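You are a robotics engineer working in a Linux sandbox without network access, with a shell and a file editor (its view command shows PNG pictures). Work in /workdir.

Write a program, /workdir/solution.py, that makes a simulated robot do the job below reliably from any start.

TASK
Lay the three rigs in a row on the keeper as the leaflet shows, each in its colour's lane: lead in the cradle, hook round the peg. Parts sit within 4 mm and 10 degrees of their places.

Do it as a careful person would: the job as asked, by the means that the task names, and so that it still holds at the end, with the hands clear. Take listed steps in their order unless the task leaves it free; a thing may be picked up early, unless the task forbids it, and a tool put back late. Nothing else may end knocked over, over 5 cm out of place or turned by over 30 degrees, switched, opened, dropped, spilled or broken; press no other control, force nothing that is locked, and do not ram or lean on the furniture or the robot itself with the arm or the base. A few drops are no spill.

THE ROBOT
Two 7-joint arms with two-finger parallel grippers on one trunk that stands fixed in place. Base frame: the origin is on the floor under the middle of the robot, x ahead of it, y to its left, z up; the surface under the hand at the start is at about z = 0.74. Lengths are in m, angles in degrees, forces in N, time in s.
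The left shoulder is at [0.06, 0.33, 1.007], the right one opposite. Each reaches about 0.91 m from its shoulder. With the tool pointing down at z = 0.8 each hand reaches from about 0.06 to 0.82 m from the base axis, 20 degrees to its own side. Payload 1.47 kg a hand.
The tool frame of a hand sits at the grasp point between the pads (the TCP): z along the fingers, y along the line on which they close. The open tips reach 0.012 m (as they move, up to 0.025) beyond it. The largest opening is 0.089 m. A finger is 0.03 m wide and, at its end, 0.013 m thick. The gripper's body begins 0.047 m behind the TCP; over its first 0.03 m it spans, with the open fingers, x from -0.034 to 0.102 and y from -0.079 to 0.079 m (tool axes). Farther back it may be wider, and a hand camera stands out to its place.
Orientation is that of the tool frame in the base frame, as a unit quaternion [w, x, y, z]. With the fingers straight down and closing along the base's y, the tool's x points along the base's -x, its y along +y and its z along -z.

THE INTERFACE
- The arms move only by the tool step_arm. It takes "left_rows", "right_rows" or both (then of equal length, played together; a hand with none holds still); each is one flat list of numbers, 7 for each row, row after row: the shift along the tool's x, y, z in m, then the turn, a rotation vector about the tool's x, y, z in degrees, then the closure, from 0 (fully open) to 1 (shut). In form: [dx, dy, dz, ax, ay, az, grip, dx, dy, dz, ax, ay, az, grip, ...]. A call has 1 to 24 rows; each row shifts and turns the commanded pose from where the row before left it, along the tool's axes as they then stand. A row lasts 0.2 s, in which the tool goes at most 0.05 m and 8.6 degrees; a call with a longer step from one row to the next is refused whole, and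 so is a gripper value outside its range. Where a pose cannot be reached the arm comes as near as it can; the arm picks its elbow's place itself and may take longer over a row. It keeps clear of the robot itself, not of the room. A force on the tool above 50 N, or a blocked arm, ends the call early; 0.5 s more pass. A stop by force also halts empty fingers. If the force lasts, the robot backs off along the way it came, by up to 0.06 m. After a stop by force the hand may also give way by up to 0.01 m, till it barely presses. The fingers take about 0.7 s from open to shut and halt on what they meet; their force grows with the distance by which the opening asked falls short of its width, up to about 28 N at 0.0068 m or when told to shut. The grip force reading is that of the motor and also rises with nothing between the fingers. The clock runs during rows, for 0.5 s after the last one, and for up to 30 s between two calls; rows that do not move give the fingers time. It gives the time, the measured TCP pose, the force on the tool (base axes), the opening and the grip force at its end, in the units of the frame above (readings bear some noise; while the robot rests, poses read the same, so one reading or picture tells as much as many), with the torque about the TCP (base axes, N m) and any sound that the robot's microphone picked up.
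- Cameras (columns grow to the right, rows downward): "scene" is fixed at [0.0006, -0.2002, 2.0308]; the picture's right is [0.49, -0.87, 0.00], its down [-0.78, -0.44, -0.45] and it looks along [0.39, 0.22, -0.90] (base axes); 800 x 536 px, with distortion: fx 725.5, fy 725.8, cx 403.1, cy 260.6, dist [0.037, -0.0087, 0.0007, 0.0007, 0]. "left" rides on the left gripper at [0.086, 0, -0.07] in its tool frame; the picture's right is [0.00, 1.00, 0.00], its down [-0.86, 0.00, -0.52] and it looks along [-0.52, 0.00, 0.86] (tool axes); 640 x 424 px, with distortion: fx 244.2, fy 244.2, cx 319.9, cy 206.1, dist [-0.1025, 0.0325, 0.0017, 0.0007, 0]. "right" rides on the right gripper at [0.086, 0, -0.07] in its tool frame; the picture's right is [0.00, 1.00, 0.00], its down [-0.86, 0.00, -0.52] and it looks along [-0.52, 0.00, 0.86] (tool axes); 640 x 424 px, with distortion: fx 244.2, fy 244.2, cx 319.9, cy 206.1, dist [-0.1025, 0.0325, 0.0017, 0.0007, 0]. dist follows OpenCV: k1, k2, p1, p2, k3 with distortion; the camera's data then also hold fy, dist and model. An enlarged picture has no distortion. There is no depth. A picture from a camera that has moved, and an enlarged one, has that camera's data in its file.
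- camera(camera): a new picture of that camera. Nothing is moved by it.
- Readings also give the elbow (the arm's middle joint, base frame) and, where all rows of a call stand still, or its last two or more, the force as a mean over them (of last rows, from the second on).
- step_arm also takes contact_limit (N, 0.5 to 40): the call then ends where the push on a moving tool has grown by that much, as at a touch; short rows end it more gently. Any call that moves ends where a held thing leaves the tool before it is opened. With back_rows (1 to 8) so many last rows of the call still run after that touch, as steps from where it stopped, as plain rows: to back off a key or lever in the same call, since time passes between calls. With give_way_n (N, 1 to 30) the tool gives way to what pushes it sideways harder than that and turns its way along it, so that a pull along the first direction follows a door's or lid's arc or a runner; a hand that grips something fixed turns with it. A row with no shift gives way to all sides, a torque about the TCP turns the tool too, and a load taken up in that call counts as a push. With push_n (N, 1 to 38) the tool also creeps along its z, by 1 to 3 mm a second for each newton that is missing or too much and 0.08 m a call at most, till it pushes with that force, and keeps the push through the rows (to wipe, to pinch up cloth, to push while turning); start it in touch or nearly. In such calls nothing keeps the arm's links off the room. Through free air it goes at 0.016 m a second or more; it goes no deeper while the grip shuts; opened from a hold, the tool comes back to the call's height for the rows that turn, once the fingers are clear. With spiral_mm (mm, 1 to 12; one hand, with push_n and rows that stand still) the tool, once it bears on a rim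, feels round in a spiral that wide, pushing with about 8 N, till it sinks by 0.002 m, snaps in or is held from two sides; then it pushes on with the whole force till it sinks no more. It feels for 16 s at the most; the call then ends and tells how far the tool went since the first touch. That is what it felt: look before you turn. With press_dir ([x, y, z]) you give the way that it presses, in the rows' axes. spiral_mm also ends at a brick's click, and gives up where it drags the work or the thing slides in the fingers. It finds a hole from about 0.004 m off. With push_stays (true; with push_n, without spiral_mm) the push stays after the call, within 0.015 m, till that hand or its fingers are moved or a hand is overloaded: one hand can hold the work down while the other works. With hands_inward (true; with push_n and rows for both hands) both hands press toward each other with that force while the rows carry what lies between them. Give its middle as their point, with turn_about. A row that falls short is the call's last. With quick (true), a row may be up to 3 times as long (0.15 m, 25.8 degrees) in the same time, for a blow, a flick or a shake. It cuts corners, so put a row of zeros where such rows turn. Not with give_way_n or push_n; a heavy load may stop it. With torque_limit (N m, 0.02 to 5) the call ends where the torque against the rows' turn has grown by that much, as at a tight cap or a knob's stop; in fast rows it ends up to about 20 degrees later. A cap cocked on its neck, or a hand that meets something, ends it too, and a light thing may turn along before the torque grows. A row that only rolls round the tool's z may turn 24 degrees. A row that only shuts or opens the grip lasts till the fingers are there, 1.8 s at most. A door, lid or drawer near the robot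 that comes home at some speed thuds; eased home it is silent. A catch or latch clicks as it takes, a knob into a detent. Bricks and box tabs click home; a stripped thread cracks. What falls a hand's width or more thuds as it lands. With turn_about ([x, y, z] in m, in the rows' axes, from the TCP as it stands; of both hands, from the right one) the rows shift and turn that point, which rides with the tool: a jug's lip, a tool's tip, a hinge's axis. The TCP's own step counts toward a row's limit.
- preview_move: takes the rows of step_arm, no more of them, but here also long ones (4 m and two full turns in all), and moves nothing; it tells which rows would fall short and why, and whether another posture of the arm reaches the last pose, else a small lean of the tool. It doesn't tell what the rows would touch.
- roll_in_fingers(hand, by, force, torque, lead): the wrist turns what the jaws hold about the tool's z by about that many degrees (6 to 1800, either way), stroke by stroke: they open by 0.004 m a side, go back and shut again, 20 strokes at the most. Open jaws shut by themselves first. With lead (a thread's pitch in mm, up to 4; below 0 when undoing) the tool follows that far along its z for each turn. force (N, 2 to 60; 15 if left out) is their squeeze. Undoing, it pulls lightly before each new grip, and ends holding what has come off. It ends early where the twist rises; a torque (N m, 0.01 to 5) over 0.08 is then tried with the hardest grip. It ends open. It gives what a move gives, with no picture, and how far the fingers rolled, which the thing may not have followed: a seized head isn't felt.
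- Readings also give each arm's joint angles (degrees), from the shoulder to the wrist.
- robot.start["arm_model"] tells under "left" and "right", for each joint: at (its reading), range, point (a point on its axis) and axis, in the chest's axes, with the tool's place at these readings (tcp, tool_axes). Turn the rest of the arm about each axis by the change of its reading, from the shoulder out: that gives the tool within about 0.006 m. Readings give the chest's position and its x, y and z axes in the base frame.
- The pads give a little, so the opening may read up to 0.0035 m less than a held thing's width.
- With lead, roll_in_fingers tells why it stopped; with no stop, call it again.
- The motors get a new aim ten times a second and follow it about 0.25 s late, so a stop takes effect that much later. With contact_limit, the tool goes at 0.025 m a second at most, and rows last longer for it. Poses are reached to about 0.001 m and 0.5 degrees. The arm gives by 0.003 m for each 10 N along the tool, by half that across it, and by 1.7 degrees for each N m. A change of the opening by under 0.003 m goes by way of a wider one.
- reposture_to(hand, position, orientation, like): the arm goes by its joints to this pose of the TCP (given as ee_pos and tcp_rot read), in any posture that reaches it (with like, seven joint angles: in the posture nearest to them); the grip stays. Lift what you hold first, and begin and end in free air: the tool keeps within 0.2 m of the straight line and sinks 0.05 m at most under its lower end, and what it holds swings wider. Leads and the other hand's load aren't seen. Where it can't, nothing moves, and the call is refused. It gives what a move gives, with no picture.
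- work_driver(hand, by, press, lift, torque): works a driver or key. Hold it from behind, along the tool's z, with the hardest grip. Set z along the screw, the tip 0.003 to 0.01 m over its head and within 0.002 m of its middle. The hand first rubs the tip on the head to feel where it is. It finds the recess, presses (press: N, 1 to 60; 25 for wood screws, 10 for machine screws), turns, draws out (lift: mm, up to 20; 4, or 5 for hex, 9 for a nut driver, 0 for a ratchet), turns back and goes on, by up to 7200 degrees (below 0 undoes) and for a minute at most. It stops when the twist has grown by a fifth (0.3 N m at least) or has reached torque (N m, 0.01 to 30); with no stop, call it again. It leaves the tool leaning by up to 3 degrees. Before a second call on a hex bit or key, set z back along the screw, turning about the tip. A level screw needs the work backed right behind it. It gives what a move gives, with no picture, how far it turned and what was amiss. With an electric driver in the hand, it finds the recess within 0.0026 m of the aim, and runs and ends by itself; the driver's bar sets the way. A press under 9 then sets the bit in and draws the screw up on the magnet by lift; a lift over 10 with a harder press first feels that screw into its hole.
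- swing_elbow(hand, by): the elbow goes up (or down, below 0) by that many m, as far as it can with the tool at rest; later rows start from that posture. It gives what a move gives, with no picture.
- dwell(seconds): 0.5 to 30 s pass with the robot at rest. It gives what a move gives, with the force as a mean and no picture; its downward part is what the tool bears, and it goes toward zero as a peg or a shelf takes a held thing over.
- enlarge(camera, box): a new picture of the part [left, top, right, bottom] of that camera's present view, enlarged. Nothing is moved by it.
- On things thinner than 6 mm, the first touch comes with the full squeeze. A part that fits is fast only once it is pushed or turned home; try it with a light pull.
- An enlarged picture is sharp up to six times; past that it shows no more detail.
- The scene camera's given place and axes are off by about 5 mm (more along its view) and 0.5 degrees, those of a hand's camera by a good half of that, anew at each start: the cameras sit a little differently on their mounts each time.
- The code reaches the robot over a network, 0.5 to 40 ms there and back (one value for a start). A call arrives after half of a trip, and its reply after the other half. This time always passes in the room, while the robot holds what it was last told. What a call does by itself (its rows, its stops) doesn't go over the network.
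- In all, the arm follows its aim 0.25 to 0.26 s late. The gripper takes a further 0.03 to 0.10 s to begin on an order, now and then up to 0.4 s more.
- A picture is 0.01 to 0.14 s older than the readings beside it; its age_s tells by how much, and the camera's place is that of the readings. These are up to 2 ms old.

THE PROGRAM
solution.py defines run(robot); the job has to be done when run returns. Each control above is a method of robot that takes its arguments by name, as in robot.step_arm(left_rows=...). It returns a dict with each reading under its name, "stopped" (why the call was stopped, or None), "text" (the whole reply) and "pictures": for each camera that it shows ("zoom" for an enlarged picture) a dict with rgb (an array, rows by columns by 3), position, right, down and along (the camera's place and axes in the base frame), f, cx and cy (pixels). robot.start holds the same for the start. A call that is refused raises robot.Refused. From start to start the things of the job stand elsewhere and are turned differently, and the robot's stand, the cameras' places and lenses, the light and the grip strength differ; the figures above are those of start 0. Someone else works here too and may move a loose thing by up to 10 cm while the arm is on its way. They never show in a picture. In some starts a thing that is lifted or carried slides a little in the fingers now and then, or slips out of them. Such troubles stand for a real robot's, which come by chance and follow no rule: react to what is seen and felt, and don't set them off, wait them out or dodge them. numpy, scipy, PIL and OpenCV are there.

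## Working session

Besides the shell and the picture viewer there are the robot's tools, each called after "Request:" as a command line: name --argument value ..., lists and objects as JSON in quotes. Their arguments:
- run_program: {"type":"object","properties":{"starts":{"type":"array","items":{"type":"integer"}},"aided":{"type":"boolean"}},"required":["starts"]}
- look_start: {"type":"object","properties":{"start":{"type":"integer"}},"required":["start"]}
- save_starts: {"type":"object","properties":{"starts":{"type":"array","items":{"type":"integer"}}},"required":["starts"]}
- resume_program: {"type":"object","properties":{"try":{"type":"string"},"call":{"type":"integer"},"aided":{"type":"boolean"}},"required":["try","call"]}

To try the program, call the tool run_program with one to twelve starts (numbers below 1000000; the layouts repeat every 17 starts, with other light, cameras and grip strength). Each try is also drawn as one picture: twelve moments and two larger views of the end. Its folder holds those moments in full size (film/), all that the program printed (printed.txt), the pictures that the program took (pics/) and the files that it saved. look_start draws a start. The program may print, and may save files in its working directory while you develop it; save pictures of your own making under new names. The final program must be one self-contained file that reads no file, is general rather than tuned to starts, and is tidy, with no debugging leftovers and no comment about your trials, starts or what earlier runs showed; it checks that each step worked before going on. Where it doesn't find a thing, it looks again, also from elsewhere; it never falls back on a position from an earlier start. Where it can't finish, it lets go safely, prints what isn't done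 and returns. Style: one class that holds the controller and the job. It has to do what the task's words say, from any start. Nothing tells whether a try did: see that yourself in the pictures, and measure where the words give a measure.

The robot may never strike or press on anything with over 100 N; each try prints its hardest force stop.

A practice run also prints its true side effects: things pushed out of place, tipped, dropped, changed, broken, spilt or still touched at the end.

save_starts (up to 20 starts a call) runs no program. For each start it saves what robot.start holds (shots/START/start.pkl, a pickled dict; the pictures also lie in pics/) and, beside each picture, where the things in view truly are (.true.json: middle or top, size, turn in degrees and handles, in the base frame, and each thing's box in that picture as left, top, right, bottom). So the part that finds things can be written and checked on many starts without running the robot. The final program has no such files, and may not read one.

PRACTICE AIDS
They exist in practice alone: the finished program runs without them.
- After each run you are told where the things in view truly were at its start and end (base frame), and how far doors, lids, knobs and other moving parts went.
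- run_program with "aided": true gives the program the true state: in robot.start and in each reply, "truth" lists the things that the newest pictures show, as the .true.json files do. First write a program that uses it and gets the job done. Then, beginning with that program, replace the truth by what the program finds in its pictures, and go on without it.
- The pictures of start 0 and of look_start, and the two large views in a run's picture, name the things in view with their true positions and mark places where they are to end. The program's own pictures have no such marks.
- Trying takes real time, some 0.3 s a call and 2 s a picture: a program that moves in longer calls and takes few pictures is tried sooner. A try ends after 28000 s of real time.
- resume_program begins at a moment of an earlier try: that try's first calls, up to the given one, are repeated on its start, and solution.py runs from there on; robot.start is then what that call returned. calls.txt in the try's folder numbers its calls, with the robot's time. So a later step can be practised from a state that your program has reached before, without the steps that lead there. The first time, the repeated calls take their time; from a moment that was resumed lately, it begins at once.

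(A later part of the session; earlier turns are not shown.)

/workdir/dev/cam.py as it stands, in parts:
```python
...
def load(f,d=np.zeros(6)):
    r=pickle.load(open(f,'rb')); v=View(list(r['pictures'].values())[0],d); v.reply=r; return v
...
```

```bash
cd /workdir; cat dev/p1_vision.py
```

```text
"""Lay three fishing rigs on their keeper: each lead in its cradle, each hook round its peg.

A pose is [x, y, z, yaw, pitch, roll] in metres and degrees. A hook's frame sits in the middle of
its bead with x toward the bend, a lead's in its middle with x toward the eye. A hand's frame sits
between the finger tips with x toward its camera and z up the fingers. The keeper's frame sits on
the middle of the yellow stripe with x toward the blue lane and y toward the pegs.
"""
from itertools import combinations, product
from types import SimpleNamespace

import cv2
import numpy as np
from scipy.ndimage import map_coordinates
from scipy.optimize import least_squares
from scipy.sparse import coo_matrix
from scipy.sparse.csgraph import dijkstra
from scipy.spatial import cKDTree
from scipy.spatial.transform import Rotation

LANES = {"red": -0.055, "yellow": 0.0, "blue": 0.055}
STRIPE = np.array([0.0077, 0.0798])     # half width and half length
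PEG = np.array([0.0115, 0.1360])        # from the middle of its stripe
KEEPER_TOP = 0.752
PART_LEVEL = 0.754                      # about where the middle of a lying part is
RESTING_ROLL = 14.0                     # a lying hook leans on its point


def lathe(profile, sides):
    """Corner points of a body round the x axis, from (x, radius) pairs."""
    turn = np.arange(sides) * 2 * np.pi / sides
    return np.array([[x, r * np.cos(a), r * np.sin(a)] for x, r in profile for a in turn])


def hook_wire(bend=0.032, radius=0.012, point=0.019):
    """Points along the middle of the hook's wire, and its direction at each."""
    arc = np.radians(np.arange(0, 181, 15))
    line = np.array([[x, 0, 0] for x in np.arange(0.017, bend - 0.001, 0.003)]
                    + [[bend + radius * np.sin(a), radius * (np.cos(a) - 1), 0] for a in arc]
                    + [[x, -2 * radius, 0] for x in np.arange(bend - 0.003, point, -0.003)])
    return line, unit(np.gradient(line, axis=0))


def unit(vectors):
    return vectors / np.maximum(np.linalg.norm(vectors, axis=-1, keepdims=True), 1e-12)


BODY = {"hook": lathe([(-0.0116, 0.004), (-0.008, 0.0069), (0.008, 0.0069), (0.0116, 0.004)], 24),
        "lead": lathe([(-0.0198, 0.006), (-0.014, 0.0091), (0.014, 0.0091), (0.0198, 0.006)], 6)}
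AREA = {"hook": 290e-6, "lead": 620e-6}  # of the coloured body's outline
WIRE, WIRE_RUN = hook_wire()
QUARTER_TURN = np.array([[0, 1], [-1, 0]])
COMPASS = np.array([[np.cos(a), np.sin(a)] for a in np.arange(32) * np.pi / 16])
RING = np.array([[0.0226 + 0.002 * c, 0, 0.002 * s] for c, s in COMPASS])  # the lead's eye


# ---------------------------------------------------------------- geometry

def wrap(angle):
    return (angle + 180.0) % 360.0 - 180.0


def axes(pose):
    return Rotation.from_euler("ZYX", np.asarray(pose)[..., 3:], degrees=True).as_matrix()


def place(pose, points):
    """Points of a pose's frame, in the base frame."""
    return np.asarray(points) @ axes(pose).T + pose[:3]


def local(pose, points):
    """Points of the base frame, in a pose's frame."""
    return (np.asarray(points) - pose[:3]) @ axes(pose)


def pose_of(position, rotation):
    return np.r_[position, Rotation.from_matrix(rotation).as_euler("ZYX", degrees=True)]


def compose(pose, inner):
    return pose_of(place(pose, inner[:3]), axes(pose) @ axes(inner))


def relative(pose, other):
    return pose_of(local(pose, other[:3]), axes(pose).T @ axes(other))


# ---------------------------------------------------------------- pictures

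def make_view(picture, mount):
    """An enlarged (distortion-free) picture with its camera and its colour masks."""
    given = Rotation.from_matrix(np.array([picture["right"], picture["down"], picture["along"]]).T)
    view = SimpleNamespace(rgb=picture["rgb"], f=picture["f"], ridges=None,
                           centre=np.array([picture["cx"], picture["cy"]]),
                           given=(np.array(picture["position"]), given.as_matrix()))
    red, green, blue = cv2.split(np.log(cv2.GaussianBlur(view.rgb, (0, 0), 0.8) + np.float32(8)))
    warm, cool = red - green, green - blue
    view.masks = {"red": (warm > 0.55) & (cool < 0.5),
                  "yellow": (cool > 0.62) & (warm < 0.45) & (warm > -0.2),
                  "blue": (cool < -0.33) & (warm < -0.15),
                  "braid": (warm < -0.35) & (cool > 0.0)}
    view.ignored = {colour: np.zeros(warm.shape, np.uint8) for colour in LANES}
    return remount(view, mount)


def remount(view, mount):
    """Correct a view's camera by the mount's error: a shift and a small turn in camera axes."""
    position, rotation = view.given
    view.position = position + rotation @ mount[:3]
    view.rotation = rotation @ Rotation.from_rotvec(mount[3:]).as_matrix()
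    return view


def depth(view, points):
    return np.maximum((np.asarray(points) - view.position) @ view.rotation[:, 2], 1e-3)


def project(view, points):
    sideways = (np.asarray(points) - view.position) @ view.rotation[:, :2]
    return sideways / depth(view, points)[..., None] * view.f + view.centre


def rays(view, pixels):
    flat = (np.asarray(pixels, float) - view.centre) / view.f
    return unit(flat @ view.rotation[:, :2].T + view.rotation[:, 2])


def on_level(view, pixels, z):
    ray = rays(view, pixels)
    return view.position + ray * (z - view.position[2]) / np.minimum(ray[..., 2:], -1e-3)


def sample(image, pixels, outside=0):
    return map_coordinates(image, [pixels[..., 1], pixels[..., 0]], order=1, cval=outside)


def disc(radius):
    size = 2 * max(1, int(round(radius))) + 1
    return cv2.getStructuringElement(cv2.MORPH_ELLIPSE, (size, size))


def silhouette(view, points):
    mask = np.zeros(view.rgb.shape[:2], np.uint8)
    corners = np.clip(project(view, points), -5000, 5000).round().astype(np.int32)
    return cv2.fillConvexPoly(mask, cv2.convexHull(corners), 1)


def contours(mask):
    found, _ = cv2.findContours(mask.astype(np.uint8), cv2.RETR_EXTERNAL, cv2.CHAIN_APPROX_NONE)
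    return [c[:, 0] for c in found if len(c) >= 12]


def off_border(view, pixels, margin=2):
    size = np.array(view.rgb.shape[1::-1])
    return ((pixels >= margin) & (pixels < size - margin)).all(-1)


# ---------------------------------------------------------------- the keeper

def spot_keeper(view):
    """The keeper's rough pose from any two of its stripes, or None."""
    stripes = {colour: [] for colour in LANES}
    for colour in LANES:
        for contour in contours(cv2.morphologyEx(view.masks[colour].astype(np.uint8), cv2.MORPH_CLOSE, disc(3))):
            flat = on_level(view, contour, KEEPER_TOP)[:, :2].astype(np.float32)
            middle, size, _ = cv2.minAreaRect(flat)
            if abs(max(size) - 2 * STRIPE[1]) < 0.012 and abs(min(size) - 2 * STRIPE[0]) < 0.008:
                stripes[colour].append(np.array(middle))
    for one, other in (("red", "blue"), ("red", "yellow"), ("yellow", "blue")):
        for start, end in product(stripes[one], stripes[other]):
            across = (end - start) / (LANES[other] - LANES[one])
            if abs(np.linalg.norm(across) - 1) < 0.1:
                yaw = np.degrees(np.arctan2(across[1], across[0]))
                return np.r_[start - LANES[one] * across, KEEPER_TOP, yaw, 0, 0]
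    return None


def fit_keeper(views, mount, keeper, free):
    """Fit a camera's mount error and the keeper's pose, as far as named in free, to the stripes.

    Returns both, and the median misfit of the stripes' edges in metres.
    """
    def on_keeper(x, view, pixels):
        pose = keeper + np.r_[x[6:10], 0, 0]
        return local(pose, on_level(remount(view, mount + x[:6]), pixels, pose[2]))[:, :2]

    def misfits(x, edges):
        return np.concatenate([(np.abs(on_keeper(x, view, pixels) - [lane, 0]) - STRIPE).max(1)
                               - x[10] * depth(view, keeper[:3]) / view.f for view, pixels, lane in edges])

    def solve(residuals, x):
        return least_squares(lambda x: np.r_[np.ravel(residuals(x)), x / spread], x, x_scale=spread).x

    spread = np.r_[[0.003] * 3, [0.006] * 3, [0.02, 0.02, 0.0005, 3.0], 1.0]
    for name, entries in (("mount", [0, 1, 2, 3, 4, 5, 8]), ("keeper", [6, 7, 8, 9])):
        spread[entries] *= 1.0 if name in free else 1e-3
    ends = np.array([[x, y, 0] for x in LANES.values() for y in (-STRIPE[1], STRIPE[1])])
    spotted = [(view, project(view, place(pose, ends)))
               for view, pose in zip(views, map(spot_keeper, views)) if pose is not None]
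    x = solve(lambda x: [(on_keeper(x, *seen) - ends[:, :2]) / 0.002 for seen in spotted], np.zeros(11))
    edges = []
    for view, (colour, lane) in product(views, LANES.items()):
        pixels = np.vstack(contours(view.masks[colour]) + [np.zeros((0, 2))])[::4]
        pixels = pixels[off_border(view, pixels)]
        edges.append((view, pixels[np.abs(misfits(x, [(view, pixels, lane)])) < 0.015], lane))
    if sum(len(pixels) for _, pixels, _ in edges) < 150:
        return mount, keeper, np.inf
    for scatter in (0.008, 0.003, 0.001, 0.0005, 0.0003, 0.0003):
        weights = 1 / (1 + (misfits(x, edges) / scatter) ** 2) / 0.0006
        x = solve(lambda x: misfits(x, edges) * weights, x)
    return mount + x[:6], keeper + np.r_[x[6:10], 0, 0], np.median(np.abs(misfits(x, edges)))


def ignore_keeper(view, keeper):
    """Mark the keeper's stripes and pegs, so that they are not taken for parts."""
    margin = 0.001 + 0.006 * depth(view, keeper[:3])
    corners = np.array([[x, y, 0] for x in (-1, 1) for y in (-1, 1)]) * np.r_[STRIPE + margin, 0]
    peg = np.array([np.r_[PEG + (0.010 + margin) * way, z] for way in COMPASS for z in (0.005, 0.015)])
    for colour, lane in LANES.items():
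        for points in (corners, peg):
            points = place(keeper, points + [lane, 0, 0])
            if depth(view, points).min() > 0.02:
                view.ignored[colour] |= silhouette(view, points)


# ---------------------------------------------------------------- the parts

def body_mask(view, colour, scale):
    """A colour's pixels off the keeper's markings, with the gaps under braid and wire closed."""
    mask = (view.masks[colour] & (view.ignored[colour] == 0)).astype(np.uint8)
    mask = cv2.morphologyEx(mask, cv2.MORPH_OPEN, disc(0.0006 * scale))
    return cv2.morphologyEx(mask, cv2.MORPH_CLOSE, disc(0.0018 * scale))


def blobs(view, colour, near):
    """Compact patches of a colour: ray, place and true area if flat, and whether a marking cuts them."""
    found, markings = [], cv2.dilate(view.ignored[colour], disc(2))
    for contour in contours(body_mask(view, colour, view.f / depth(view, near))):
        middle, size, _ = cv2.minAreaRect(contour)
        cut = markings[contour[:, 1], contour[:, 0]].mean() > 0.15
        if max(size) < (10 if cut else 4) * min(size) and off_border(view, contour).all():
            ray, spot = rays(view, middle), on_level(view, middle, PART_LEVEL)
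            area = cv2.contourArea(contour) + len(contour) / 2
            area *= (depth(view, spot) / view.f) ** 2 * (ray @ view.rotation[:, 2])
            found.append(SimpleNamespace(origin=view.position, ray=ray, spot=spot, area=area, cut=cut))
    return found


def triangulate(sightings):
    """The point nearest to the blobs' rays, and how far the worst ray passes from it."""
    across = [np.eye(3) - np.outer(s.ray, s.ray) for s in sightings]
    point = np.linalg.lstsq(sum(across), sum(a @ s.origin for a, s in zip(across, sightings)),
                            rcond=None)[0]
    return point, max(np.linalg.norm(a @ (point - s.origin)) for a, s in zip(across, sightings))


def extents(view, colour, region, scale):
    """How far a colour reaches within a region in each compass direction, in pixels.

    Also tells for each direction whether that end is in plain view.
    """
    pixels = np.vstack(contours(body_mask(view, colour, scale) & region) + [np.zeros((0, 2), int)])
    if len(pixels) == 0:
        return np.full(len(COMPASS), -1e6), np.zeros(len(COMPASS), bool)
    ends = pixels[(pixels @ COMPASS.T).argmax(0)]
    unknown = cv2.dilate(view.ignored[colour] | (1 - region), disc(3))
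    plain = off_border(view, ends) & (unknown[ends[:, 1], ends[:, 0]] == 0)
    return (ends * COMPASS).sum(1) + 0.5, plain


def extent_misfit(view, seen, points, scale):
    """Seen less modelled extents in metres; a hidden end only counts where it sticks out."""
    reach, plain = seen
    misfit = (reach - (project(view, points) @ COMPASS.T).max(-2)) / scale
    return np.where(plain, misfit, np.maximum(misfit, 0))


RIDGE_SCALE = 2500.0    # pixels per metre in the ridge maps
RIDGE_TURNS = 12


def ridge_maps(view, middle):
    """For each direction, how much each spot round a hook looks like the middle of a bare wire."""
    zoom = RIDGE_SCALE * depth(view, middle) / view.f
    size = int(0.14 * RIDGE_SCALE)
    shift = size / 2 - project(view, middle) * zoom
    smooth = cv2.GaussianBlur(np.log(view.rgb + np.float32(20)), (0, 0), max(0.7, 0.6 / zoom))
    coloured = np.any(list(view.masks.values()), axis=0).astype(np.float32)
    image, coloured = (cv2.warpAffine(source, np.c_[zoom * np.eye(2), shift], (size, size),
                                      borderMode=cv2.BORDER_REPLICATE) for source in (smooth, coloured))
    bare = 1 - cv2.dilate(coloured, disc(2))
    gx, gy = (cv2.Sobel(image, cv2.CV_32F, dx, 1 - dx, scale=1 / 8) * bare[..., None] for dx in (1, 0))
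    xx, xy, yy = (gx * gx).sum(2), (gx * gy).sum(2), (gy * gy).sum(2)
    grid = np.mgrid[-5:6, -5:6].astype(np.float32)
    maps = []
    for angle in np.arange(RIDGE_TURNS) * np.pi / RIDGE_TURNS:
        c, s = np.float32(np.cos(angle)), np.float32(np.sin(angle))
        crosswise = np.maximum(xx * s * s - 2 * xy * c * s + yy * c * c, 0)
        edge = np.maximum(np.sqrt(crosswise) - np.sqrt(np.maximum(xx + yy - crosswise, 0)), 0)
        edge /= edge + 0.05
        along, across = grid[1] * c + grid[0] * s, grid[0] * c - grid[1] * s
        kernel = np.exp(-0.5 * ((along / 4) ** 2 + (across / 0.9) ** 2)).round(3)
        edge = cv2.filter2D(edge, -1, kernel / kernel.sum())
        bands = [cv2.warpAffine(edge, np.float32([[1, 0, -s * offset], [0, 1, c * offset]]), edge.shape[::-1])
                 for offset in (2.3, -2.3, 7, -7)]
        maps.append(np.minimum(bands[0], bands[1]) - (bands[2] + bands[3]) / 4)
    return SimpleNamespace(maps=np.array(maps) * (1 - coloured), zoom=zoom, shift=shift, middle=middle)


def ridge_strength(view, middle, pixels, runs):
    """The ridge maps at these pixels, for wire running in these picture directions."""
    if view.ridges is None or np.linalg.norm(view.ridges.middle - middle) > 0.012:
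        view.ridges = ridge_maps(view, middle)
    turn = np.round(np.arctan2(runs[..., 1], runs[..., 0]) / np.pi * RIDGE_TURNS) % RIDGE_TURNS
    at = pixels * view.ridges.zoom + view.ridges.shift
    turn = np.broadcast_to(turn, at.shape[:-1])
    return map_coordinates(view.ridges.maps, [turn, at[..., 1], at[..., 0]], order=1)


def trace_wire(view, pose, scale, span):
    """Where the wire is seen beside its modelled points: pixels, normals and weights."""
    pixels = project(view, place(pose, WIRE))
    runs = unit(project(view, place(pose, WIRE + 0.001 * WIRE_RUN)) - pixels)
    normals = runs @ QUARTER_TURN
    offsets = np.linspace(-span, span, 41) * scale
    across = pixels[:, None] + offsets[:, None] * normals[:, None]
    profile = ridge_strength(view, pose[:3], across, runs[:, None])
    peak = profile.max(1)
    top = np.maximum(profile - 0.7 * peak[:, None], 0) + 1e-9
    pixels = pixels + (top @ offsets / top.sum(1))[:, None] * normals
    return pixels, normals, np.clip(peak / 0.2, 0, 1)


def search_turn(views, colour, kind, middle):
    """The best of many orientations for a part with this middle."""
    poses = np.array([[*middle, yaw, pitch, 0] for yaw in range(0, 360, 4)
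                      for pitch in range(-32, 33, 8)], float)
    cost = 0.1 * (poses[:, 4] / 30) ** 2
    for view in views:
        scale = view.f / depth(view, middle)
        around = np.linalg.norm(BODY[kind], axis=1).max() + 0.004
        ball = middle + around * COMPASS @ view.rotation[:, :2].T
        seen = extents(view, colour, silhouette(view, ball), scale)
        misfit = extent_misfit(view, seen, BODY[kind] @ axes(poses).transpose(0, 2, 1) + middle, scale)
        shift = misfit @ COMPASS * 2 / len(COMPASS)
        cost += np.abs(misfit - shift @ COMPASS.T).mean(1) / 0.002
    if kind == "lead":
        return poses[cost.argmin()]
    likely, rolls = np.argsort(cost)[:300], np.arange(-165, 181, 15)
    poses, cost = np.repeat(poses[likely], len(rolls), 0), np.repeat(cost[likely], len(rolls))
    poses[:, 5] = np.tile(rolls, len(likely))
    turned = axes(poses).transpose(0, 2, 1)
    for view in views:
        scale = view.f / depth(view, middle)
        pixels = project(view, WIRE @ turned + middle)
        runs = project(view, (WIRE + 0.001 * WIRE_RUN) @ turned + middle) - pixels
        # Wire that is foreshortened, or that hides the other leg, is worth less.
        apart = np.abs(((pixels[:, -1] - pixels[:, 0]) @ QUARTER_TURN * unit(runs[:, 0])).sum(1)) / scale
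        worth = np.linalg.norm(runs, axis=2) / (0.001 * scale) * np.clip(0.4 + apart / 0.015, 0, 1)[:, None]
        cost -= (worth * (np.minimum(ridge_strength(view, middle, pixels, runs), 0.2) - 0.03)).mean(1) / 0.05
    return poses[cost.argmin()]


def search_wire(view, colour, near):
    """The likeliest pose of a hook lying flat round a place, also with its bead on a like colour."""
    steps = np.arange(-0.036, 0.0361, 0.0012)
    shifts = np.array([[x, y, 0] for x in steps for y in steps])
    coloured = sample(view.masks[colour].astype(np.float32), project(view, near + shifts)) > 0.5
    shifts = np.vstack([shifts[coloured], np.zeros(3)])
    best, most = None, -np.inf
    for yaw, roll in product(range(0, 360, 5), (RESTING_ROLL, 180 - RESTING_ROLL)):
        pose = np.r_[near, yaw, 0, roll]
        wire = place(pose, WIRE)
        runs = project(view, place(pose, WIRE + 0.001 * WIRE_RUN)) - project(view, wire)
        scores = np.minimum(ridge_strength(view, near, project(view, wire + shifts[:, None]), runs), 0.2).mean(1)
        if scores.max() > most:
            best, most = pose + np.r_[shifts[scores.argmax()], 0, 0, 0], scores.max()
    return best


def fit_part(views, colour, kind, pose, spread=(0.01, 0.01, 0.003, 30, 15, 30)):
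    """Refine a part's pose, which is known to about spread, on its outline and its wire.

    Returns the pose with the outline's misfit in metres and the share of wire that was seen.
    """
    prior = pose
    scales = [view.f / depth(view, pose[:3]) for view in views]

    def misfits(pose):
        body, wire = place(pose, BODY[kind]), place(pose, WIRE)
        return (np.concatenate([extent_misfit(view, seen, body, scale)
                                for view, seen, scale in zip(views, outlines, scales)]),
                np.array([((project(view, wire) - pixels) * normals).sum(1) * weights / scale
                          for view, (pixels, normals, weights), scale in zip(views, traces, scales)]))

    def residuals(pose):
        outline, wire = misfits(pose)
        return np.r_[outline / 0.0005, wire.ravel() / 0.0004, (pose - prior) / spread]

    for span in (0.005, 0.003, 0.002):
        outlines = [extents(view, colour, cv2.dilate(silhouette(view, place(pose, BODY[kind])),
                                                     disc(span * scale)), scale)
                    for view, scale in zip(views, scales)]
        traces = [trace_wire(view, pose, scale, span) for view, scale in zip(views, scales)
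                  if kind == "hook"]
        pose = least_squares(residuals, pose, loss="soft_l1", x_scale=[0.001] * 3 + [2] * 3).x
    outline, wire = misfits(pose)
    plain = np.concatenate([seen[1] for seen in outlines])
    shares = [np.mean(weights * (np.abs(off) < 0.001)) for (_, _, weights), off in zip(traces, wire)]
    coloured = all(sample(view.masks[colour].astype(np.float32), project(view, place(pose, BODY[kind] / 2))).mean()
                   > 0.6 for view in views)
    unseen = 0.0 if coloured and min(shares, default=0) > 0.7 else np.inf
    return SimpleNamespace(pose=pose, wire=min(shares, default=1.0), views=len(views),
                           misfit=np.abs(outline[plain]).mean() if plain.mean() > 0.25 else unseen)


def eye_likeness(view, pose):
    """How much the front of this lead pose shows a metal eye with the braid at it."""
    scale = view.f / depth(view, pose[:3])
    grey = cv2.GaussianBlur(np.log(view.rgb.mean(2, dtype=np.float32) + 20), (0, 0), 0.0002 * scale)
    edges = np.hypot(*np.gradient(grey)) * 0.001 * scale
    coloured = np.any([view.masks[colour] for colour in LANES], axis=0).astype(np.uint8)
    edges *= cv2.dilate(coloured, disc(0.0007 * scale)) == 0
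    patch = np.concatenate([COMPASS * r for r in np.linspace(0.15, 1, 8)])
    eye = project(view, place(pose, [0.0232, 0, 0]))
    metal = sample(np.minimum(edges, 0.6), eye + patch * 0.0025 * scale).mean()
    braid = sample(view.masks["braid"].astype(np.float32), eye + patch * 0.007 * scale).mean()
    return metal + min(braid, 0.05)


def ring_roll(view, pose):
    """The roll of a lead, 0 or 60 degrees either way, from its eye ring as seen before its nose."""
    scale = view.f / depth(view, pose[:3])
    nose = cv2.erode(silhouette(view, place(pose, BODY["lead"])), disc(0.0005 * scale)) > 0
    pixels = np.argwhere(nose & ~view.masks["braid"])[:, ::-1]
    pixels = pixels[np.linalg.norm(pixels - project(view, place(pose, RING.mean(0))), axis=1) < 0.004 * scale]
    image = cv2.GaussianBlur(np.log(view.rgb + np.float32(20)), (0, 0), 0.0001 * scale)
    tint = np.ptp(image, axis=2)
    metal = tint[pixels[:, 1], pixels[:, 0]] < 0.6 * np.median(tint[nose])
    wire = 0.0007 * scale

    def likeness(ring):
        cover = cKDTree(ring).query(pixels)[0] < wire
        ends = ring[(ring @ COMPASS.T).argmax(0)]
        step = np.linalg.norm([sample(image[..., channel], ends + 0.75 * wire * COMPASS)
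                               - sample(image[..., channel], ends + 1.25 * wire * COMPASS)
                               for channel in range(3)], axis=0)
        return (cover & metal).sum() / ((cover | metal).sum() + 1) + 2 * np.mean(step / (step + 0.2))

    rings = {roll: project(view, place(pose + [0, 0, 0, 0, 0, roll], RING)) for roll in (0, 60, -60)}
    shifts = np.array(list(product(np.linspace(-0.001, 0.001, 11), repeat=2))) * scale
    return max(rings, key=lambda roll: max(likeness(rings[roll] + shift) for shift in shifts))


def find_part(views, colour, kind, near):
    """A part's pose from close views with no knowledge of how it is turned, or None."""
    def oddness(blob):
        size = np.log(blob.area / AREA[kind])
        return max(size, -size / (3 if blob.cut else 1)) + np.linalg.norm((blob.spot - near)[:2]) / 0.06

    sightings = [min(blobs(view, colour, near), key=oddness, default=None) for view in views]
    if any(blob is None or oddness(blob) > 1.6 for blob in sightings):
        return None
    if len(views) > 1 and not any(blob.cut for blob in sightings):
        middle = triangulate(sightings)[0]
    else:
        middle = np.mean([on_level(view, project(view, blob.spot), near[2])
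                          for view, blob in zip(views, sightings)], axis=0)
    fit = fit_part(views, colour, kind, search_turn(views, colour, kind, middle))
    if kind == "lead":
        other_way = compose(fit.pose, np.array([0, 0, 0, 180.0, 0, 0]))
        fit.eye = sum(eye_likeness(view, fit.pose) - eye_likeness(view, other_way) for view in views)
        if fit.eye < 0:
            fit.pose, fit.eye = other_way, -fit.eye
    return fit


def measure_part(views, colour, kind, expected, favour=0.0):
    """The best fit of a part round an expected pose, or None, and whether it can be trusted.

    In the choice between fits, one that is rolled as expected gains favour.
    """
    def worth(fit):
        return fit.wire + (fit.misfit < 0.0007 and abs(fit.pose[4]) < 35) - 0.15 * (fit.views == 1)

    def tries():
        if kind == "hook":
            yield fit_part(views, colour, kind, expected)
        yield find_part(views, colour, kind, expected[:3])
        if kind == "hook":
            pose = search_wire(views[-1], colour, expected[:3])
            yield fit_part(views, colour, kind, pose)
            if max(map(worth, fits)) < 1.55:
                # A hook that creeps between the views fits the last one only.
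                for fit in (fit_part(views[-1:], colour, kind, pose, (0.01, 0.01, 0.001, 30, 5, 10)),
                            find_part(views[-1:], colour, kind, expected[:3])):
                    yield fit if fit is not None and abs(fit.pose[2] - expected[2]) < 0.005 else None

    fits = []
    for fit in filter(None, tries()):
        fits.append(fit)
        if worth(fit) > 1.8:
            break
    best = max(fits, key=lambda fit: worth(fit) + favour * (abs(wrap(fit.pose[5] - expected[5])) < 30), default=None)
    return best, best is not None and worth(best) > 1.55


def match_parts(views, colour, known):
    """Add rough poses of a rig's missing parts, from patches at table height in two overviews."""
    seen = [blobs(view, colour, on_level(view, np.array(view.rgb.shape[1::-1]) / 2, PART_LEVEL))
            for view in views]
    patches = []
    for i, j in combinations(reversed(range(len(views))), 2):
        for pair in product(seen[i], seen[j]):
            point, miss = triangulate(pair)
            small, large = sorted(blob.area for blob in pair)
            if (miss < 0.004 and -0.02 < point[2] - PART_LEVEL < 0.028 and pair[0].ray @ pair[1].ray < 0.99
                    and small > AREA["hook"] / 2 and large < 2 * min(small, AREA["lead"])
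                    and all(np.linalg.norm(point - patch.point) > 0.012 for patch in patches)
                    and all(np.linalg.norm(point - pose[:3]) > 0.03 for pose in known.values())):
                patches.append(SimpleNamespace(point=point, area=large, views=[views[i], views[j]]))
    found, best = dict(known), 0.3
    for patch in [] if "hook" in known else patches:
        fit = find_part(patch.views, colour, "hook", patch.point) if patch.area < 1.6 * AREA["hook"] else None
        if fit is not None and fit.wire > best:
            found["hook"], best = fit.pose, fit.wire
    others = [p for p in patches if "hook" not in found or np.linalg.norm(p.point - found["hook"][:3]) > 0.012]
    if others and "lead" not in known:
        patch = min(others, key=lambda patch: abs(np.log(patch.area / AREA["lead"])))
        fit = find_part(patch.views, colour, "lead", patch.point)
        found["lead"] = np.r_[patch.point, 0, 0, 0] if fit is None else fit.pose
    return found


def trace_braid(view, ends):
    """The pixels of the braid between two points: the cheapest way along thin green lines and under parts."""
    red, green, _ = cv2.split(np.log(cv2.GaussianBlur(view.rgb.astype(np.float32), (0, 0), 0.7) + 20))
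    line = cv2.morphologyEx(green - red, cv2.MORPH_TOPHAT, disc(3))
    line = np.clip((line - np.median(line)) / 0.08, 0, 1)
    line[np.any([view.masks[colour] for colour in LANES], axis=0)] = 0.6
    cost = (1 + 12 * (1 - line) ** 2).ravel()
    index = np.arange(line.size).reshape(line.shape)
    links = ((index[:-1], index[1:], 1), (index[:, :-1], index[:, 1:], 1),
             (index[:-1, :-1], index[1:, 1:], 1.4), (index[1:, :-1], index[:-1, 1:], 1.4))
    one, other, length = np.hstack([np.broadcast_arrays(a.ravel(), b.ravel(), c) for a, b, c in links])
    one, other = one.astype(int), other.astype(int)
    graph = coo_matrix((length * (cost[one] + cost[other]) / 2, (one, other)), shape=(line.size,) * 2)
    columns, rows = np.clip(project(view, ends), 0, np.array(line.shape[::-1]) - 1).astype(int).T
    detour = dijkstra(graph.tocsr(), directed=False, indices=index[rows, columns]).sum(0)
    return np.argwhere((detour < detour.min() + 8).reshape(line.shape))[:, ::-1]


def meets_braid(view, braid, hook):
    """Whether a hook with this pose touches a braid's pixels, or nearly."""
    outline = project(view, place(hook, np.vstack([BODY["hook"], WIRE])))
    return cKDTree(braid).query(outline)[0].min() < 0.004 * view.f / depth(view, hook[:3])


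def clutter_map(views, keeper):
    """A function that tells how many edges lie round a line between two points of the keeper's frame."""
    step, half = 0.002, 0.8
    xs = np.arange(-half, half, step)
    grid = place(keeper, np.stack([*np.meshgrid(xs, xs, indexing="ij"), np.zeros((len(xs),) * 2)], -1))
    maps = []
    for view in views:
        image = cv2.GaussianBlur(np.log(view.rgb + np.float32(20)), (0, 0), 0.8)
        edges = np.linalg.norm(np.gradient(image, axis=(0, 1)), axis=(0, 3)) > 0.06
        edges = edges + 3.0 * np.any([view.masks[colour] for colour in LANES], axis=0)
        maps.append(sample(edges, project(view, grid), outside=1))
    spread = cv2.GaussianBlur(np.min(maps, axis=0), (0, 0), 0.022 / step)

    def clutter(ends):
        at = ((np.linspace(*ends, 5) + half) / step).astype(int)
        return spread[at[:, 0], at[:, 1]] @ [4, 1, 1, 1, 2]

    return clutter
```

```bash
cd /workdir; cat dev/p3_debug.py dev/p6_drop.py dev/all.sh dev/lg.sh dev/sm.py dev/ed.py; ls runs
```

```text
# ================= development only =================
import functools, pickle, time as _time, traceback
np.set_printoptions(precision=4, suppress=True, linewidth=200)
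CAP = 1700
_log = open("log.txt", "w"); _job = None; _depth = [0]; _truth = {}; _n = [0]
def _p(*a): print(f"{_job.state['clock']:6.1f}", " " * _depth[0], *a, file=_log, flush=True)
def _f(x):
    if isinstance(x, np.ndarray) and x.shape == (6,): return "[%.4f %.4f %.4f %.1f %.1f %.1f]" % tuple(x)
    if isinstance(x, SimpleNamespace) and hasattr(x, "misfit"): return f"{_f(x.pose)} m{x.misfit*1000:.2f} w{x.wire:.2f}" + (f" e{x.eye:.2f}" if hasattr(x, "eye") else "")
    if isinstance(x, tuple): return " ".join(_f(y) for y in x)
    if isinstance(x, (str, float, int, bool, type(None))): return str(x)
    if isinstance(x, np.ndarray) and x.size in (2, 3): return str(x)
    return "."
def _tr(colour, kind):
    t = _truth.get(colour + (" beaded hook" if kind == "hook" else " lead weight"))
    if not t: return ""
    a = np.radians(t["yaw"]); c = np.array(t["centre"])
    if kind == "hook": c = c + 0.0122 * np.array([np.cos(a), np.sin(a), 0]) - 0.0092 * np.array([-np.sin(a), np.cos(a), 0]) * np.cos(np.radians(t["tilt"]))
    return f"TRUE {c.round(4)} {wrap(t['yaw'] + 180):.0f} t{t['tilt']}"
def _wrap(name):
    fn = getattr(RigJob, name)
    def w(self, *a, **k):
        _p(name, *[_f(x) for x in a]); _depth[0] += 1
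        try: r = fn(self, *a, **k)
        finally: _depth[0] -= 1
        _p(" ->", _f(r) if name != "survey" else {k: _f(v) for k, v in self.at[a[0]].items()}); return r
    setattr(RigJob, name, w)
for _m in "stir drag feel calibrate survey examine in_hand pick put_down hoist land fetch seat_hook set_in check shift rub nudge roll_over seat_lead abandon follow_keeper".split():
    if hasattr(RigJob, _m): _wrap(_m)
_look = RigJob.look
def _look2(self, hand, point, half):
    if self.state['clock'] > CAP: raise TimeoutError
    v = _look(self, hand, point, half); _n[0] += 1; v.n = _n[0]
    t = _rep[0].get("truth") or []; t = t["things"] if isinstance(t, dict) else t
    _truth.update({x["name"]: x for x in t})
    pickle.dump((_rep[0]["pictures"]["zoom"], self.mount.get(hand), self.keeper, t, self.pose(hand)), open(f"v{v.n:03d}.pkl", "wb"))
    return v
RigJob.look = _look2
_fit = fit_part
def fit_part(views, colour, kind, pose, *a):
    r = _fit(views, colour, kind, pose, *a)
    if depth(views[0], pose[:3]) < 0.3:
        _p("fit", [v.n for v in views], colour, kind, _f(r), _tr(colour, kind))
        for v in views:
            im = v.rgb[..., ::-1].copy()
            cv2.polylines(im, [cv2.convexHull(np.clip(project(v, place(r.pose, BODY[kind])), -5000, 5000).round().astype(np.int32))], True, (255, 0, 255), 1)
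            for u in np.clip(project(v, place(r.pose, WIRE)), -5000, 5000) if kind == "hook" else []: cv2.circle(im, tuple(int(x) for x in u.round()), 2, (0, 255, 0), -1)
            cv2.imwrite(f"v{v.n:03d}.jpg", im)
    return r
_fk = fit_keeper
def fit_keeper(views, *a):
    r = _fk(views, *a); _p("keeper", views[-1].n, _f(r[1]), (r[0][:3] * 1000).round(1), np.degrees(r[0][3:]).round(2), f"{r[2]*1000:.2f}", _truth.get("rig keeper", {}).get("centre")); return r
for _m in ("follow", "travel"):
    def _mk(fn, name):
        def w(self, hand, path, *a, **k):
            r = fn(self, hand, path, *a, **k); end = np.atleast_2d(path)[-1]; d = self.pose(hand) - end
            q = self.state[hand + "_joint angles"]
            if self.state["stopped"] or (name == "follow" and np.linalg.norm(d[:3]) > 0.003) or abs(q[2]) > 50 or (hand == "right" and self.crowding(hand, [self.pose(hand)], q[2]) > 0.062):
                _p(name, hand, str(self.state["stopped"]).split(": ")[-1][:22], _f(self.pose(hand)), "off", (d[:3] * 1000).round(1), "F", self.state[hand + "_contact_force"], "w", self.state[hand + "_width"], "J3", q[2], "cr %.3f" % self.crowding(hand, [self.pose(hand)], q[2]))
            return r
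        return w
    setattr(RigJob, _m, _mk(getattr(RigJob, _m), _m))
_rep = [None]
class _Spy:
    def __init__(s, r): s._r = r
    def __getattr__(s, n): return getattr(s._r, n)
    def enlarge(s, **k): _rep[0] = s._r.enlarge(**k); return _rep[0]
def run(robot):
    global _job
    _job = RigJob(_Spy(robot))
    try: TEST(_job) if "TEST" in globals() else _job.run()
    except Exception: _p(traceback.format_exc()); print("EXCEPTION")
    print("t", _job.state["clock"], "pics", _n[0], {c: sorted(s) for c, s in _job.seated.items()})
_rr = ring_roll
def ring_roll(view, pose):
    r = _rr(view, pose); _p("RING", view.n, r, _tr(_col[0], "lead")); return r
_col = [None]; _lay = RigJob.lay
def _lay2(self, colour): _col[0] = colour; return _lay(self, colour)
RigJob.lay = _lay2
for _m in ("keeper_layout", "free_layout"):
    def _mk2(fn, name):
        def w(self, *a):
            r = fn(self, *a); _p("layout", name[:4], _f(a), "way %.0f" % np.degrees(np.arctan2(r[1][1], r[1][0])), r[0].round(3), _f(r[2])); return r
        return w
    setattr(RigJob, _m, _mk2(getattr(RigJob, _m), _m))
_ly = meets_braid
def meets_braid(view, braid, hook):
    r = _ly(view, braid, hook); _p("ON", view.n, "yes" if r else "[]")
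    im = view.rgb[..., ::-1].copy(); im[braid[:, 1], braid[:, 0]] = (255, 0, 255)
    for u in project(view, place(hook, WIRE)): cv2.circle(im, tuple(int(x) for x in u.round()), 1, (0, 255, 0), -1)
    cv2.imwrite(f"v{view.n:03d}.jpg", im); return r
CAP = 2600
_rng = [None]; _drops = [0]; _follow = RigJob.follow
def _follow2(self, hand, path, **k):
    if _rng[0] is None: _rng[0] = np.random.default_rng(int(abs(self.state["right_ee_pos"][0]) * 1e4 + self.robot.start["pictures"]["scene"]["rgb"].mean() * 1e3))
    r = _follow(self, hand, path, **k)
    high = self.pose(hand)[2] > 0.83
    if r and _drops[0] < 4 and any(self.holds(hand, kind) for kind in BODY) and _rng[0].random() < (0.12 if high else 0.02):
        _drops[0] += 1
        self.set_opening(hand, 0.03); self.wait(hand); self.set_opening(hand, 0)
        _p("follow", hand, "the held thing (DROP)", _f(self.pose(hand)), "off [0 0 0] F [0, 0, 0] w 0 J3 0 cr 0"); return False
    return r
RigJob.follow = _follow2
#!/bin/sh
for d in $(ls -d /workdir/runs/$1_start* | sed 's/.*_start//' | sort -n); do python3 /workdir/dev/sm.py $1 $d; done
#!/bin/sh
# usage: lg.sh run start from to
awk -v a=${3:-0} -v b=${4:-99999} '$1+0>=a && $1+0<=b' /workdir/runs/$1_start$2/log.txt | grep -v -E '^ *[0-9.]+ +(feel|examine|in_hand|put_down|survey|calibrate|follow_keeper|land|hoist) |-> (True|None)$|^ *[0-9.]+ +-> \[[^]]*\]$' | sed -E 's/ +/ /g; s/0\.([0-9]{3,4})/.\1/g; s/the force on the tool/touch/; s/follow right/fol/; s/^ *([0-9]+)\.[0-9] /\1 /; s/pick right (hook|lead) .*/pick \1/' | cut -c1-${W:-150}
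# compact story of a run: python3 dev/sm.py 017 7 [from to]
import sys,re
L=open(f'/workdir/runs/{sys.argv[1]}_start{sys.argv[2]}/log.txt').read().split('\n')
a,b=(float(sys.argv[3]),float(sys.argv[4])) if len(sys.argv)>3 else (0,1e9)
out=[];stack=[];pic=''
for l in L:
    m=re.match(r' *([\d.]+) +(\S+) ?(.*)',l)
    if not m:
        if 'Error' in l: out.append(l.strip())
        continue
    t,w,r=float(m[1]),m[2],m[3]
    def o(s):
        if a<=t<=b: out.append(s)
    if w=='fit': pic=re.match(r'\[([^]]*)\]',r)[1].split(', ')[-1]; last=r; continue
    if w=='->':
        n,args=stack.pop()
        if n=='examine' and r=='None': o(f'EXAM-NONE(v{pic})')
        if n=='pick' and r.startswith('None'): o(f'MISS(v{pic})')
        elif n=='pick' and not r.endswith(' None'): o(f'SIDE(v{pic})')
        if n=='check':
            tr=last.split('TRUE')[-1].split() if 'TRUE' in last else []
            o(('ok' if r=='True' else f'BAD(v{pic})')+(f'[{tr[-2]} {tr[-1]}]' if tr else ''))
        if n in('hoist','land','follow_keeper') and r=='False': o(n.upper()+'-FAIL')
        if n=='survey' and r.count('[')<2: o('ONLY('+','.join(re.findall("'(hook|lead)'",r))+')')
        continue
    if w in('follow','travel'):
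        if 'held thing' in r: o('DROP' if 'DROP' in r else 'SLIP')
        elif 'None' not in r.split('[')[0] and 'the force on the tool' not in r: o('STOP:'+r.split('[')[0][6:].strip())
        elif 'None' in r.split('[')[0]:
            off=[abs(float(x)) for x in re.search(r'off \[([^]]*)\]',r)[1].split()]
            if max(off)>8: o(f'SHORT{max(off):.0f}')
        F=[abs(float(x)) for x in re.search(r'F \[([^]]*)\]',r)[1].split(',')]
        if max(F)>12: o(f'F{max(F):.0f}')
        continue
    if w=='RING': x=r.split(); o(f'ring{x[1]}'+(f'/{x[-1]}' if len(x)>2 else '')); continue
    if w=='layout':
        if r.startswith('free'): o('aside')
        continue
    if w=='ON':
        if '[]' not in r: o('ON:'+r.replace(' ',''))
        continue
    if w=='keeper': continue
    if w in 'stir drag feel calibrate survey examine in_hand pick put_down hoist land fetch seat_hook set_in check shift rub nudge roll_over seat_lead abandon follow_keeper'.split():
        stack.append((w,r))
        if w in('fetch','seat_hook','seat_lead','survey','nudge'): x=r.split(); o(f'|{t:.0f} {w.replace("seat_","")}:{x[0][0]}'+(x[1][0] if len(x)>1 else ''))
        elif w in('shift','roll_over','abandon','drag','stir') or (w=='rub' and stack[-2][0]=='pick'): o(w)
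        elif w=='calibrate': o('cal-'+r)
        elif w=='hoist' and r.startswith('left'): o('LEFT')
print(sys.argv[2]+':',' '.join(out),f'END {t:.0f}')
import re
class Ed:
    def __init__(s,f='/workdir/dev/p2_job.py'): s.f=f; s.s=open(f).read()
    def sub(s,name,new):
        m=re.search(r'    def '+name+r'\(self.*?(?=\n    def |\n    # -----|\n\ndef )',s.s,re.S) or re.search(r'^def '+name+r'\(.*?(?=\n\n\n|\Z)',s.s,re.S|re.M)
        assert m,name
        s.s=s.s[:m.start()]+new.strip('\n')+('\n' if m.group().startswith('    ') else '')+s.s[m.end():]; s.save()
    def rep(s,a,b):
        assert s.s.count(a)==1,(s.s.count(a),a); s.s=s.s.replace(a,b); s.save()
    def save(s): open(s.f,'w').write(s.s)
002_start1
003_start1
004_start4
005_start0
005_start1
005_start2
005_start3
005_start4
005_start5
005_start6
005_start7
005_start8
006_start10
006_start11
006_start12
006_start13
006_start14
006_start15
006_start16
006_start9
007_start2
008_start5
009_start5
010_start5
011_start0
011_start16
011_start4
011_start5
011_start6
011_start7
012_start14
012_start16
012_start4
012_start5
012_start6
012_start7
012_start8
012_start9
013_start16
013_start5
013_start7
013_start9
014_start7
014_start9
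015_start5
015_start7
016_start5
016_start7
017_start16
017_start4
017_start5
017_start7
018_start1
019_start0
019_start1
019_start2
019_start3
020_start13
020_start15
020_start2
021_start11
021_start12
021_start13
021_start3
022_start10
022_start6
022_start8
022_start9
023_start14
023_start17
023_start20
023_start25
024_start25
025_start18
025_start21
025_start22
```

```bash
cd /workdir; W=200 dev/lg.sh 025 21 655 680; grep -m3 keeper runs/025_start21/log.txt; python3 dev/sm.py 025 21; cat dev/t9.py | head -40
```

```text
659 fol touch [.4092 -.3545 .7546 -98.4 -0.2 7.3] off [ 1.6 -0.5 2. ] F [0.3, 0.0, 0.4] w .0228 J3 15.1 cr .048
662 -> [-.0003 .0000 .0025 0.0 -0.5 4.2] None
662 layout keep yellow hook [-.0003 .0000 .0025 0.0 -0.5 4.2] [.5441 -.3916 .7609 142.1 14.9 41.7] way 150 [ .539 -.389 0.74 ] [.5214 -.1592 .7468 85.4 0.0 0.0]
667 fol None [.5379 -.3978 .9203 -99.1 -3.3 1.2] off [-3.2 13.9 -8.3] F [-8.3, 23.2, -10.2] w .014 J3 12.6 cr .060
679 follow_keeper
  26.5   keeper 6 [0.3522 -0.2804 0.7518 0.4 0.0 0.0] [-0.3  1.6  2.4] [ 0.24  0.28 -0.22] 0.14 [0.36, -0.28, 0.753]
 141.2   follow_keeper
 142.2    keeper 19 [0.3517 -0.2815 0.7518 0.4 0.0 0.0] [-0.3  1.6  2.4] [ 0.24  0.28 -0.22] 0.29 [0.36, -0.28, 0.753]
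21: cal-right |26 survey:r |41 fetch:rh SIDE(v11) shift DROP |71 survey:r |80 fetch:rh SIDE(v16) shift |108 fetch:rl DROP |165 fetch:rh DROP abandon |219 survey:r |227 lead:r ring60/t120 shift |259 fetch:rh |315 lead:r ring0/t180 ok[90 t172] |357 hook:r roll_over |375 hook:r |410 hook:r ok[89 t0] ok[90 t173] |461 survey:y |472 fetch:yh DROP LAND-FAIL abandon |526 survey:y |558 lead:y STOP:the arm was blocked; t EXAM-NONE(v68) |572 survey:y |581 lead:y STOP:the arm was blocked; t EXAM-NONE(v74) |594 survey:y |602 lead:y EXAM-NONE(v80) |613 survey:y |622 fetch:yh drag MISS(v84) |650 fetch:yh SHORT14 F23 |704 lead:y ring60/t60 shift |741 fetch:yh |793 lead:y ring0/t0 ok[89 t0] |835 hook:y ok[90 t0] ok[89 t0] |892 survey:b |902 fetch:bh |959 lead:b ring60/t60 shift |989 fetch:bh |1041 lead:b ring0/t0 ok[90 t6] |1082 hook:b ok[88 t0] ok[90 t6] ok[90 t180] ok[89 t0] ok[89 t0] ok[90 t0] ok[90 t6] ok[88 t0] END 1189
import sys,pickle,numpy as np
sys.path.insert(0,'/workdir')
src=open('/workdir/dev/p1_vision.py').read()+open('/workdir/dev/p2_job.py').read(); exec(src)
np.set_printoptions(precision=3,suppress=True,linewidth=170)
def job(s):
    st=pickle.load(open(f'/workdir/shots/{s}/start.pkl','rb')); return RigJob(SimpleNamespace(start=st))
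if __name__=='__main__':
    j=job(7); print(np.array(j.model['right']['point'])+j.chest, np.array(j.model['right']['axis']), j.model['right']['at'])
    for p in ([.34,-.26,.87],[.30,-.395,.77],[.30,-.395,1.05],[.30,-.18,.77],[.45,-.395,.77],[.45,-.395,.88],[.44,-.375,1.05],[.49,-.37,.78],[.51,-.39,1.05],[.56,-.395,.77],[.66,-.38,.77],[.66,-.39,1.05]):
        o=[]
        for s in (-60,-45,-30,-15,0,15,30,45,60):
            q,h=j.posture('right',np.r_[p,90,0,0],s); o.append(f'{h[1]*1000:5.0f}')
        print(p,' '.join(o),'J2',j.posture('right',np.r_[p,90,0,0],0)[0][1].round())
```

```bash
cd /workdir; python3 - <<'E'
import json,glob
for s in range(17):
    f=glob.glob(f'shots/{s}/pics/*scene*.true.json')
    if not f: continue
    t=json.load(open(f[0])); t=t['things'] if isinstance(t,dict) else t
    d={x['name']:x for x in t}
    if s==0: print(list(d)); print([x for x in t if 'leaf' in x['name']])
    k=d.get('rig keeper'); l=[x for x in t if 'leaf' in x['name']]
    print(s,k and k['centre'],[(x['centre'],x.get('size'),x.get('yaw')) for x in l])
E
```

```text
['red beaded hook', 'red lead weight', 'yellow beaded hook', 'yellow lead weight', 'blue beaded hook', 'blue lead weight', 'blue rig braid', 'yellow rig braid', 'red rig braid', 'rig parts board', 'rig keeper']
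[]
0 [0.51, -0.28, 0.753] []
1 [0.51, -0.33, 0.753] [([0.796, -0.262, 0.873], [0.42, 0.193, 0.265], -85.0)]
2 [0.36, -0.38, 0.753] [([0.719, -0.201, 0.873], [0.42, 0.193, 0.265], -90.0)]
3 [0.46, -0.28, 0.753] [([0.834, -0.081, 0.873], [0.42, 0.193, 0.265], -96.0)]
4 [0.36, -0.28, 0.753] [([0.735, -0.094, 0.873], [0.42, 0.193, 0.265], -95.0)]
5 [0.36, -0.33, 0.753] [([0.722, -0.117, 0.873], [0.42, 0.193, 0.265], -98.0)]
6 [0.36, -0.28, 0.753] [([0.747, -0.111, 0.873], [0.42, 0.193, 0.265], -95.0)]
7 [0.51, -0.28, 0.753] []
8 [0.46, -0.28, 0.753] []
9 [0.51, -0.33, 0.753] []
10 [0.51, -0.28, 0.753] []
11 [0.36, -0.33, 0.753] [([0.716, -0.256, 0.873], [0.42, 0.193, 0.265], -93.0)]
12 [0.41, -0.28, 0.753] []
13 [0.51, -0.28, 0.753] []
14 [0.56, -0.33, 0.753] []
15 [0.46, -0.28, 0.753] []
16 [0.36, -0.33, 0.753] [([0.731, -0.232, 0.873], [0.42, 0.193, 0.265], -99.0)]
```

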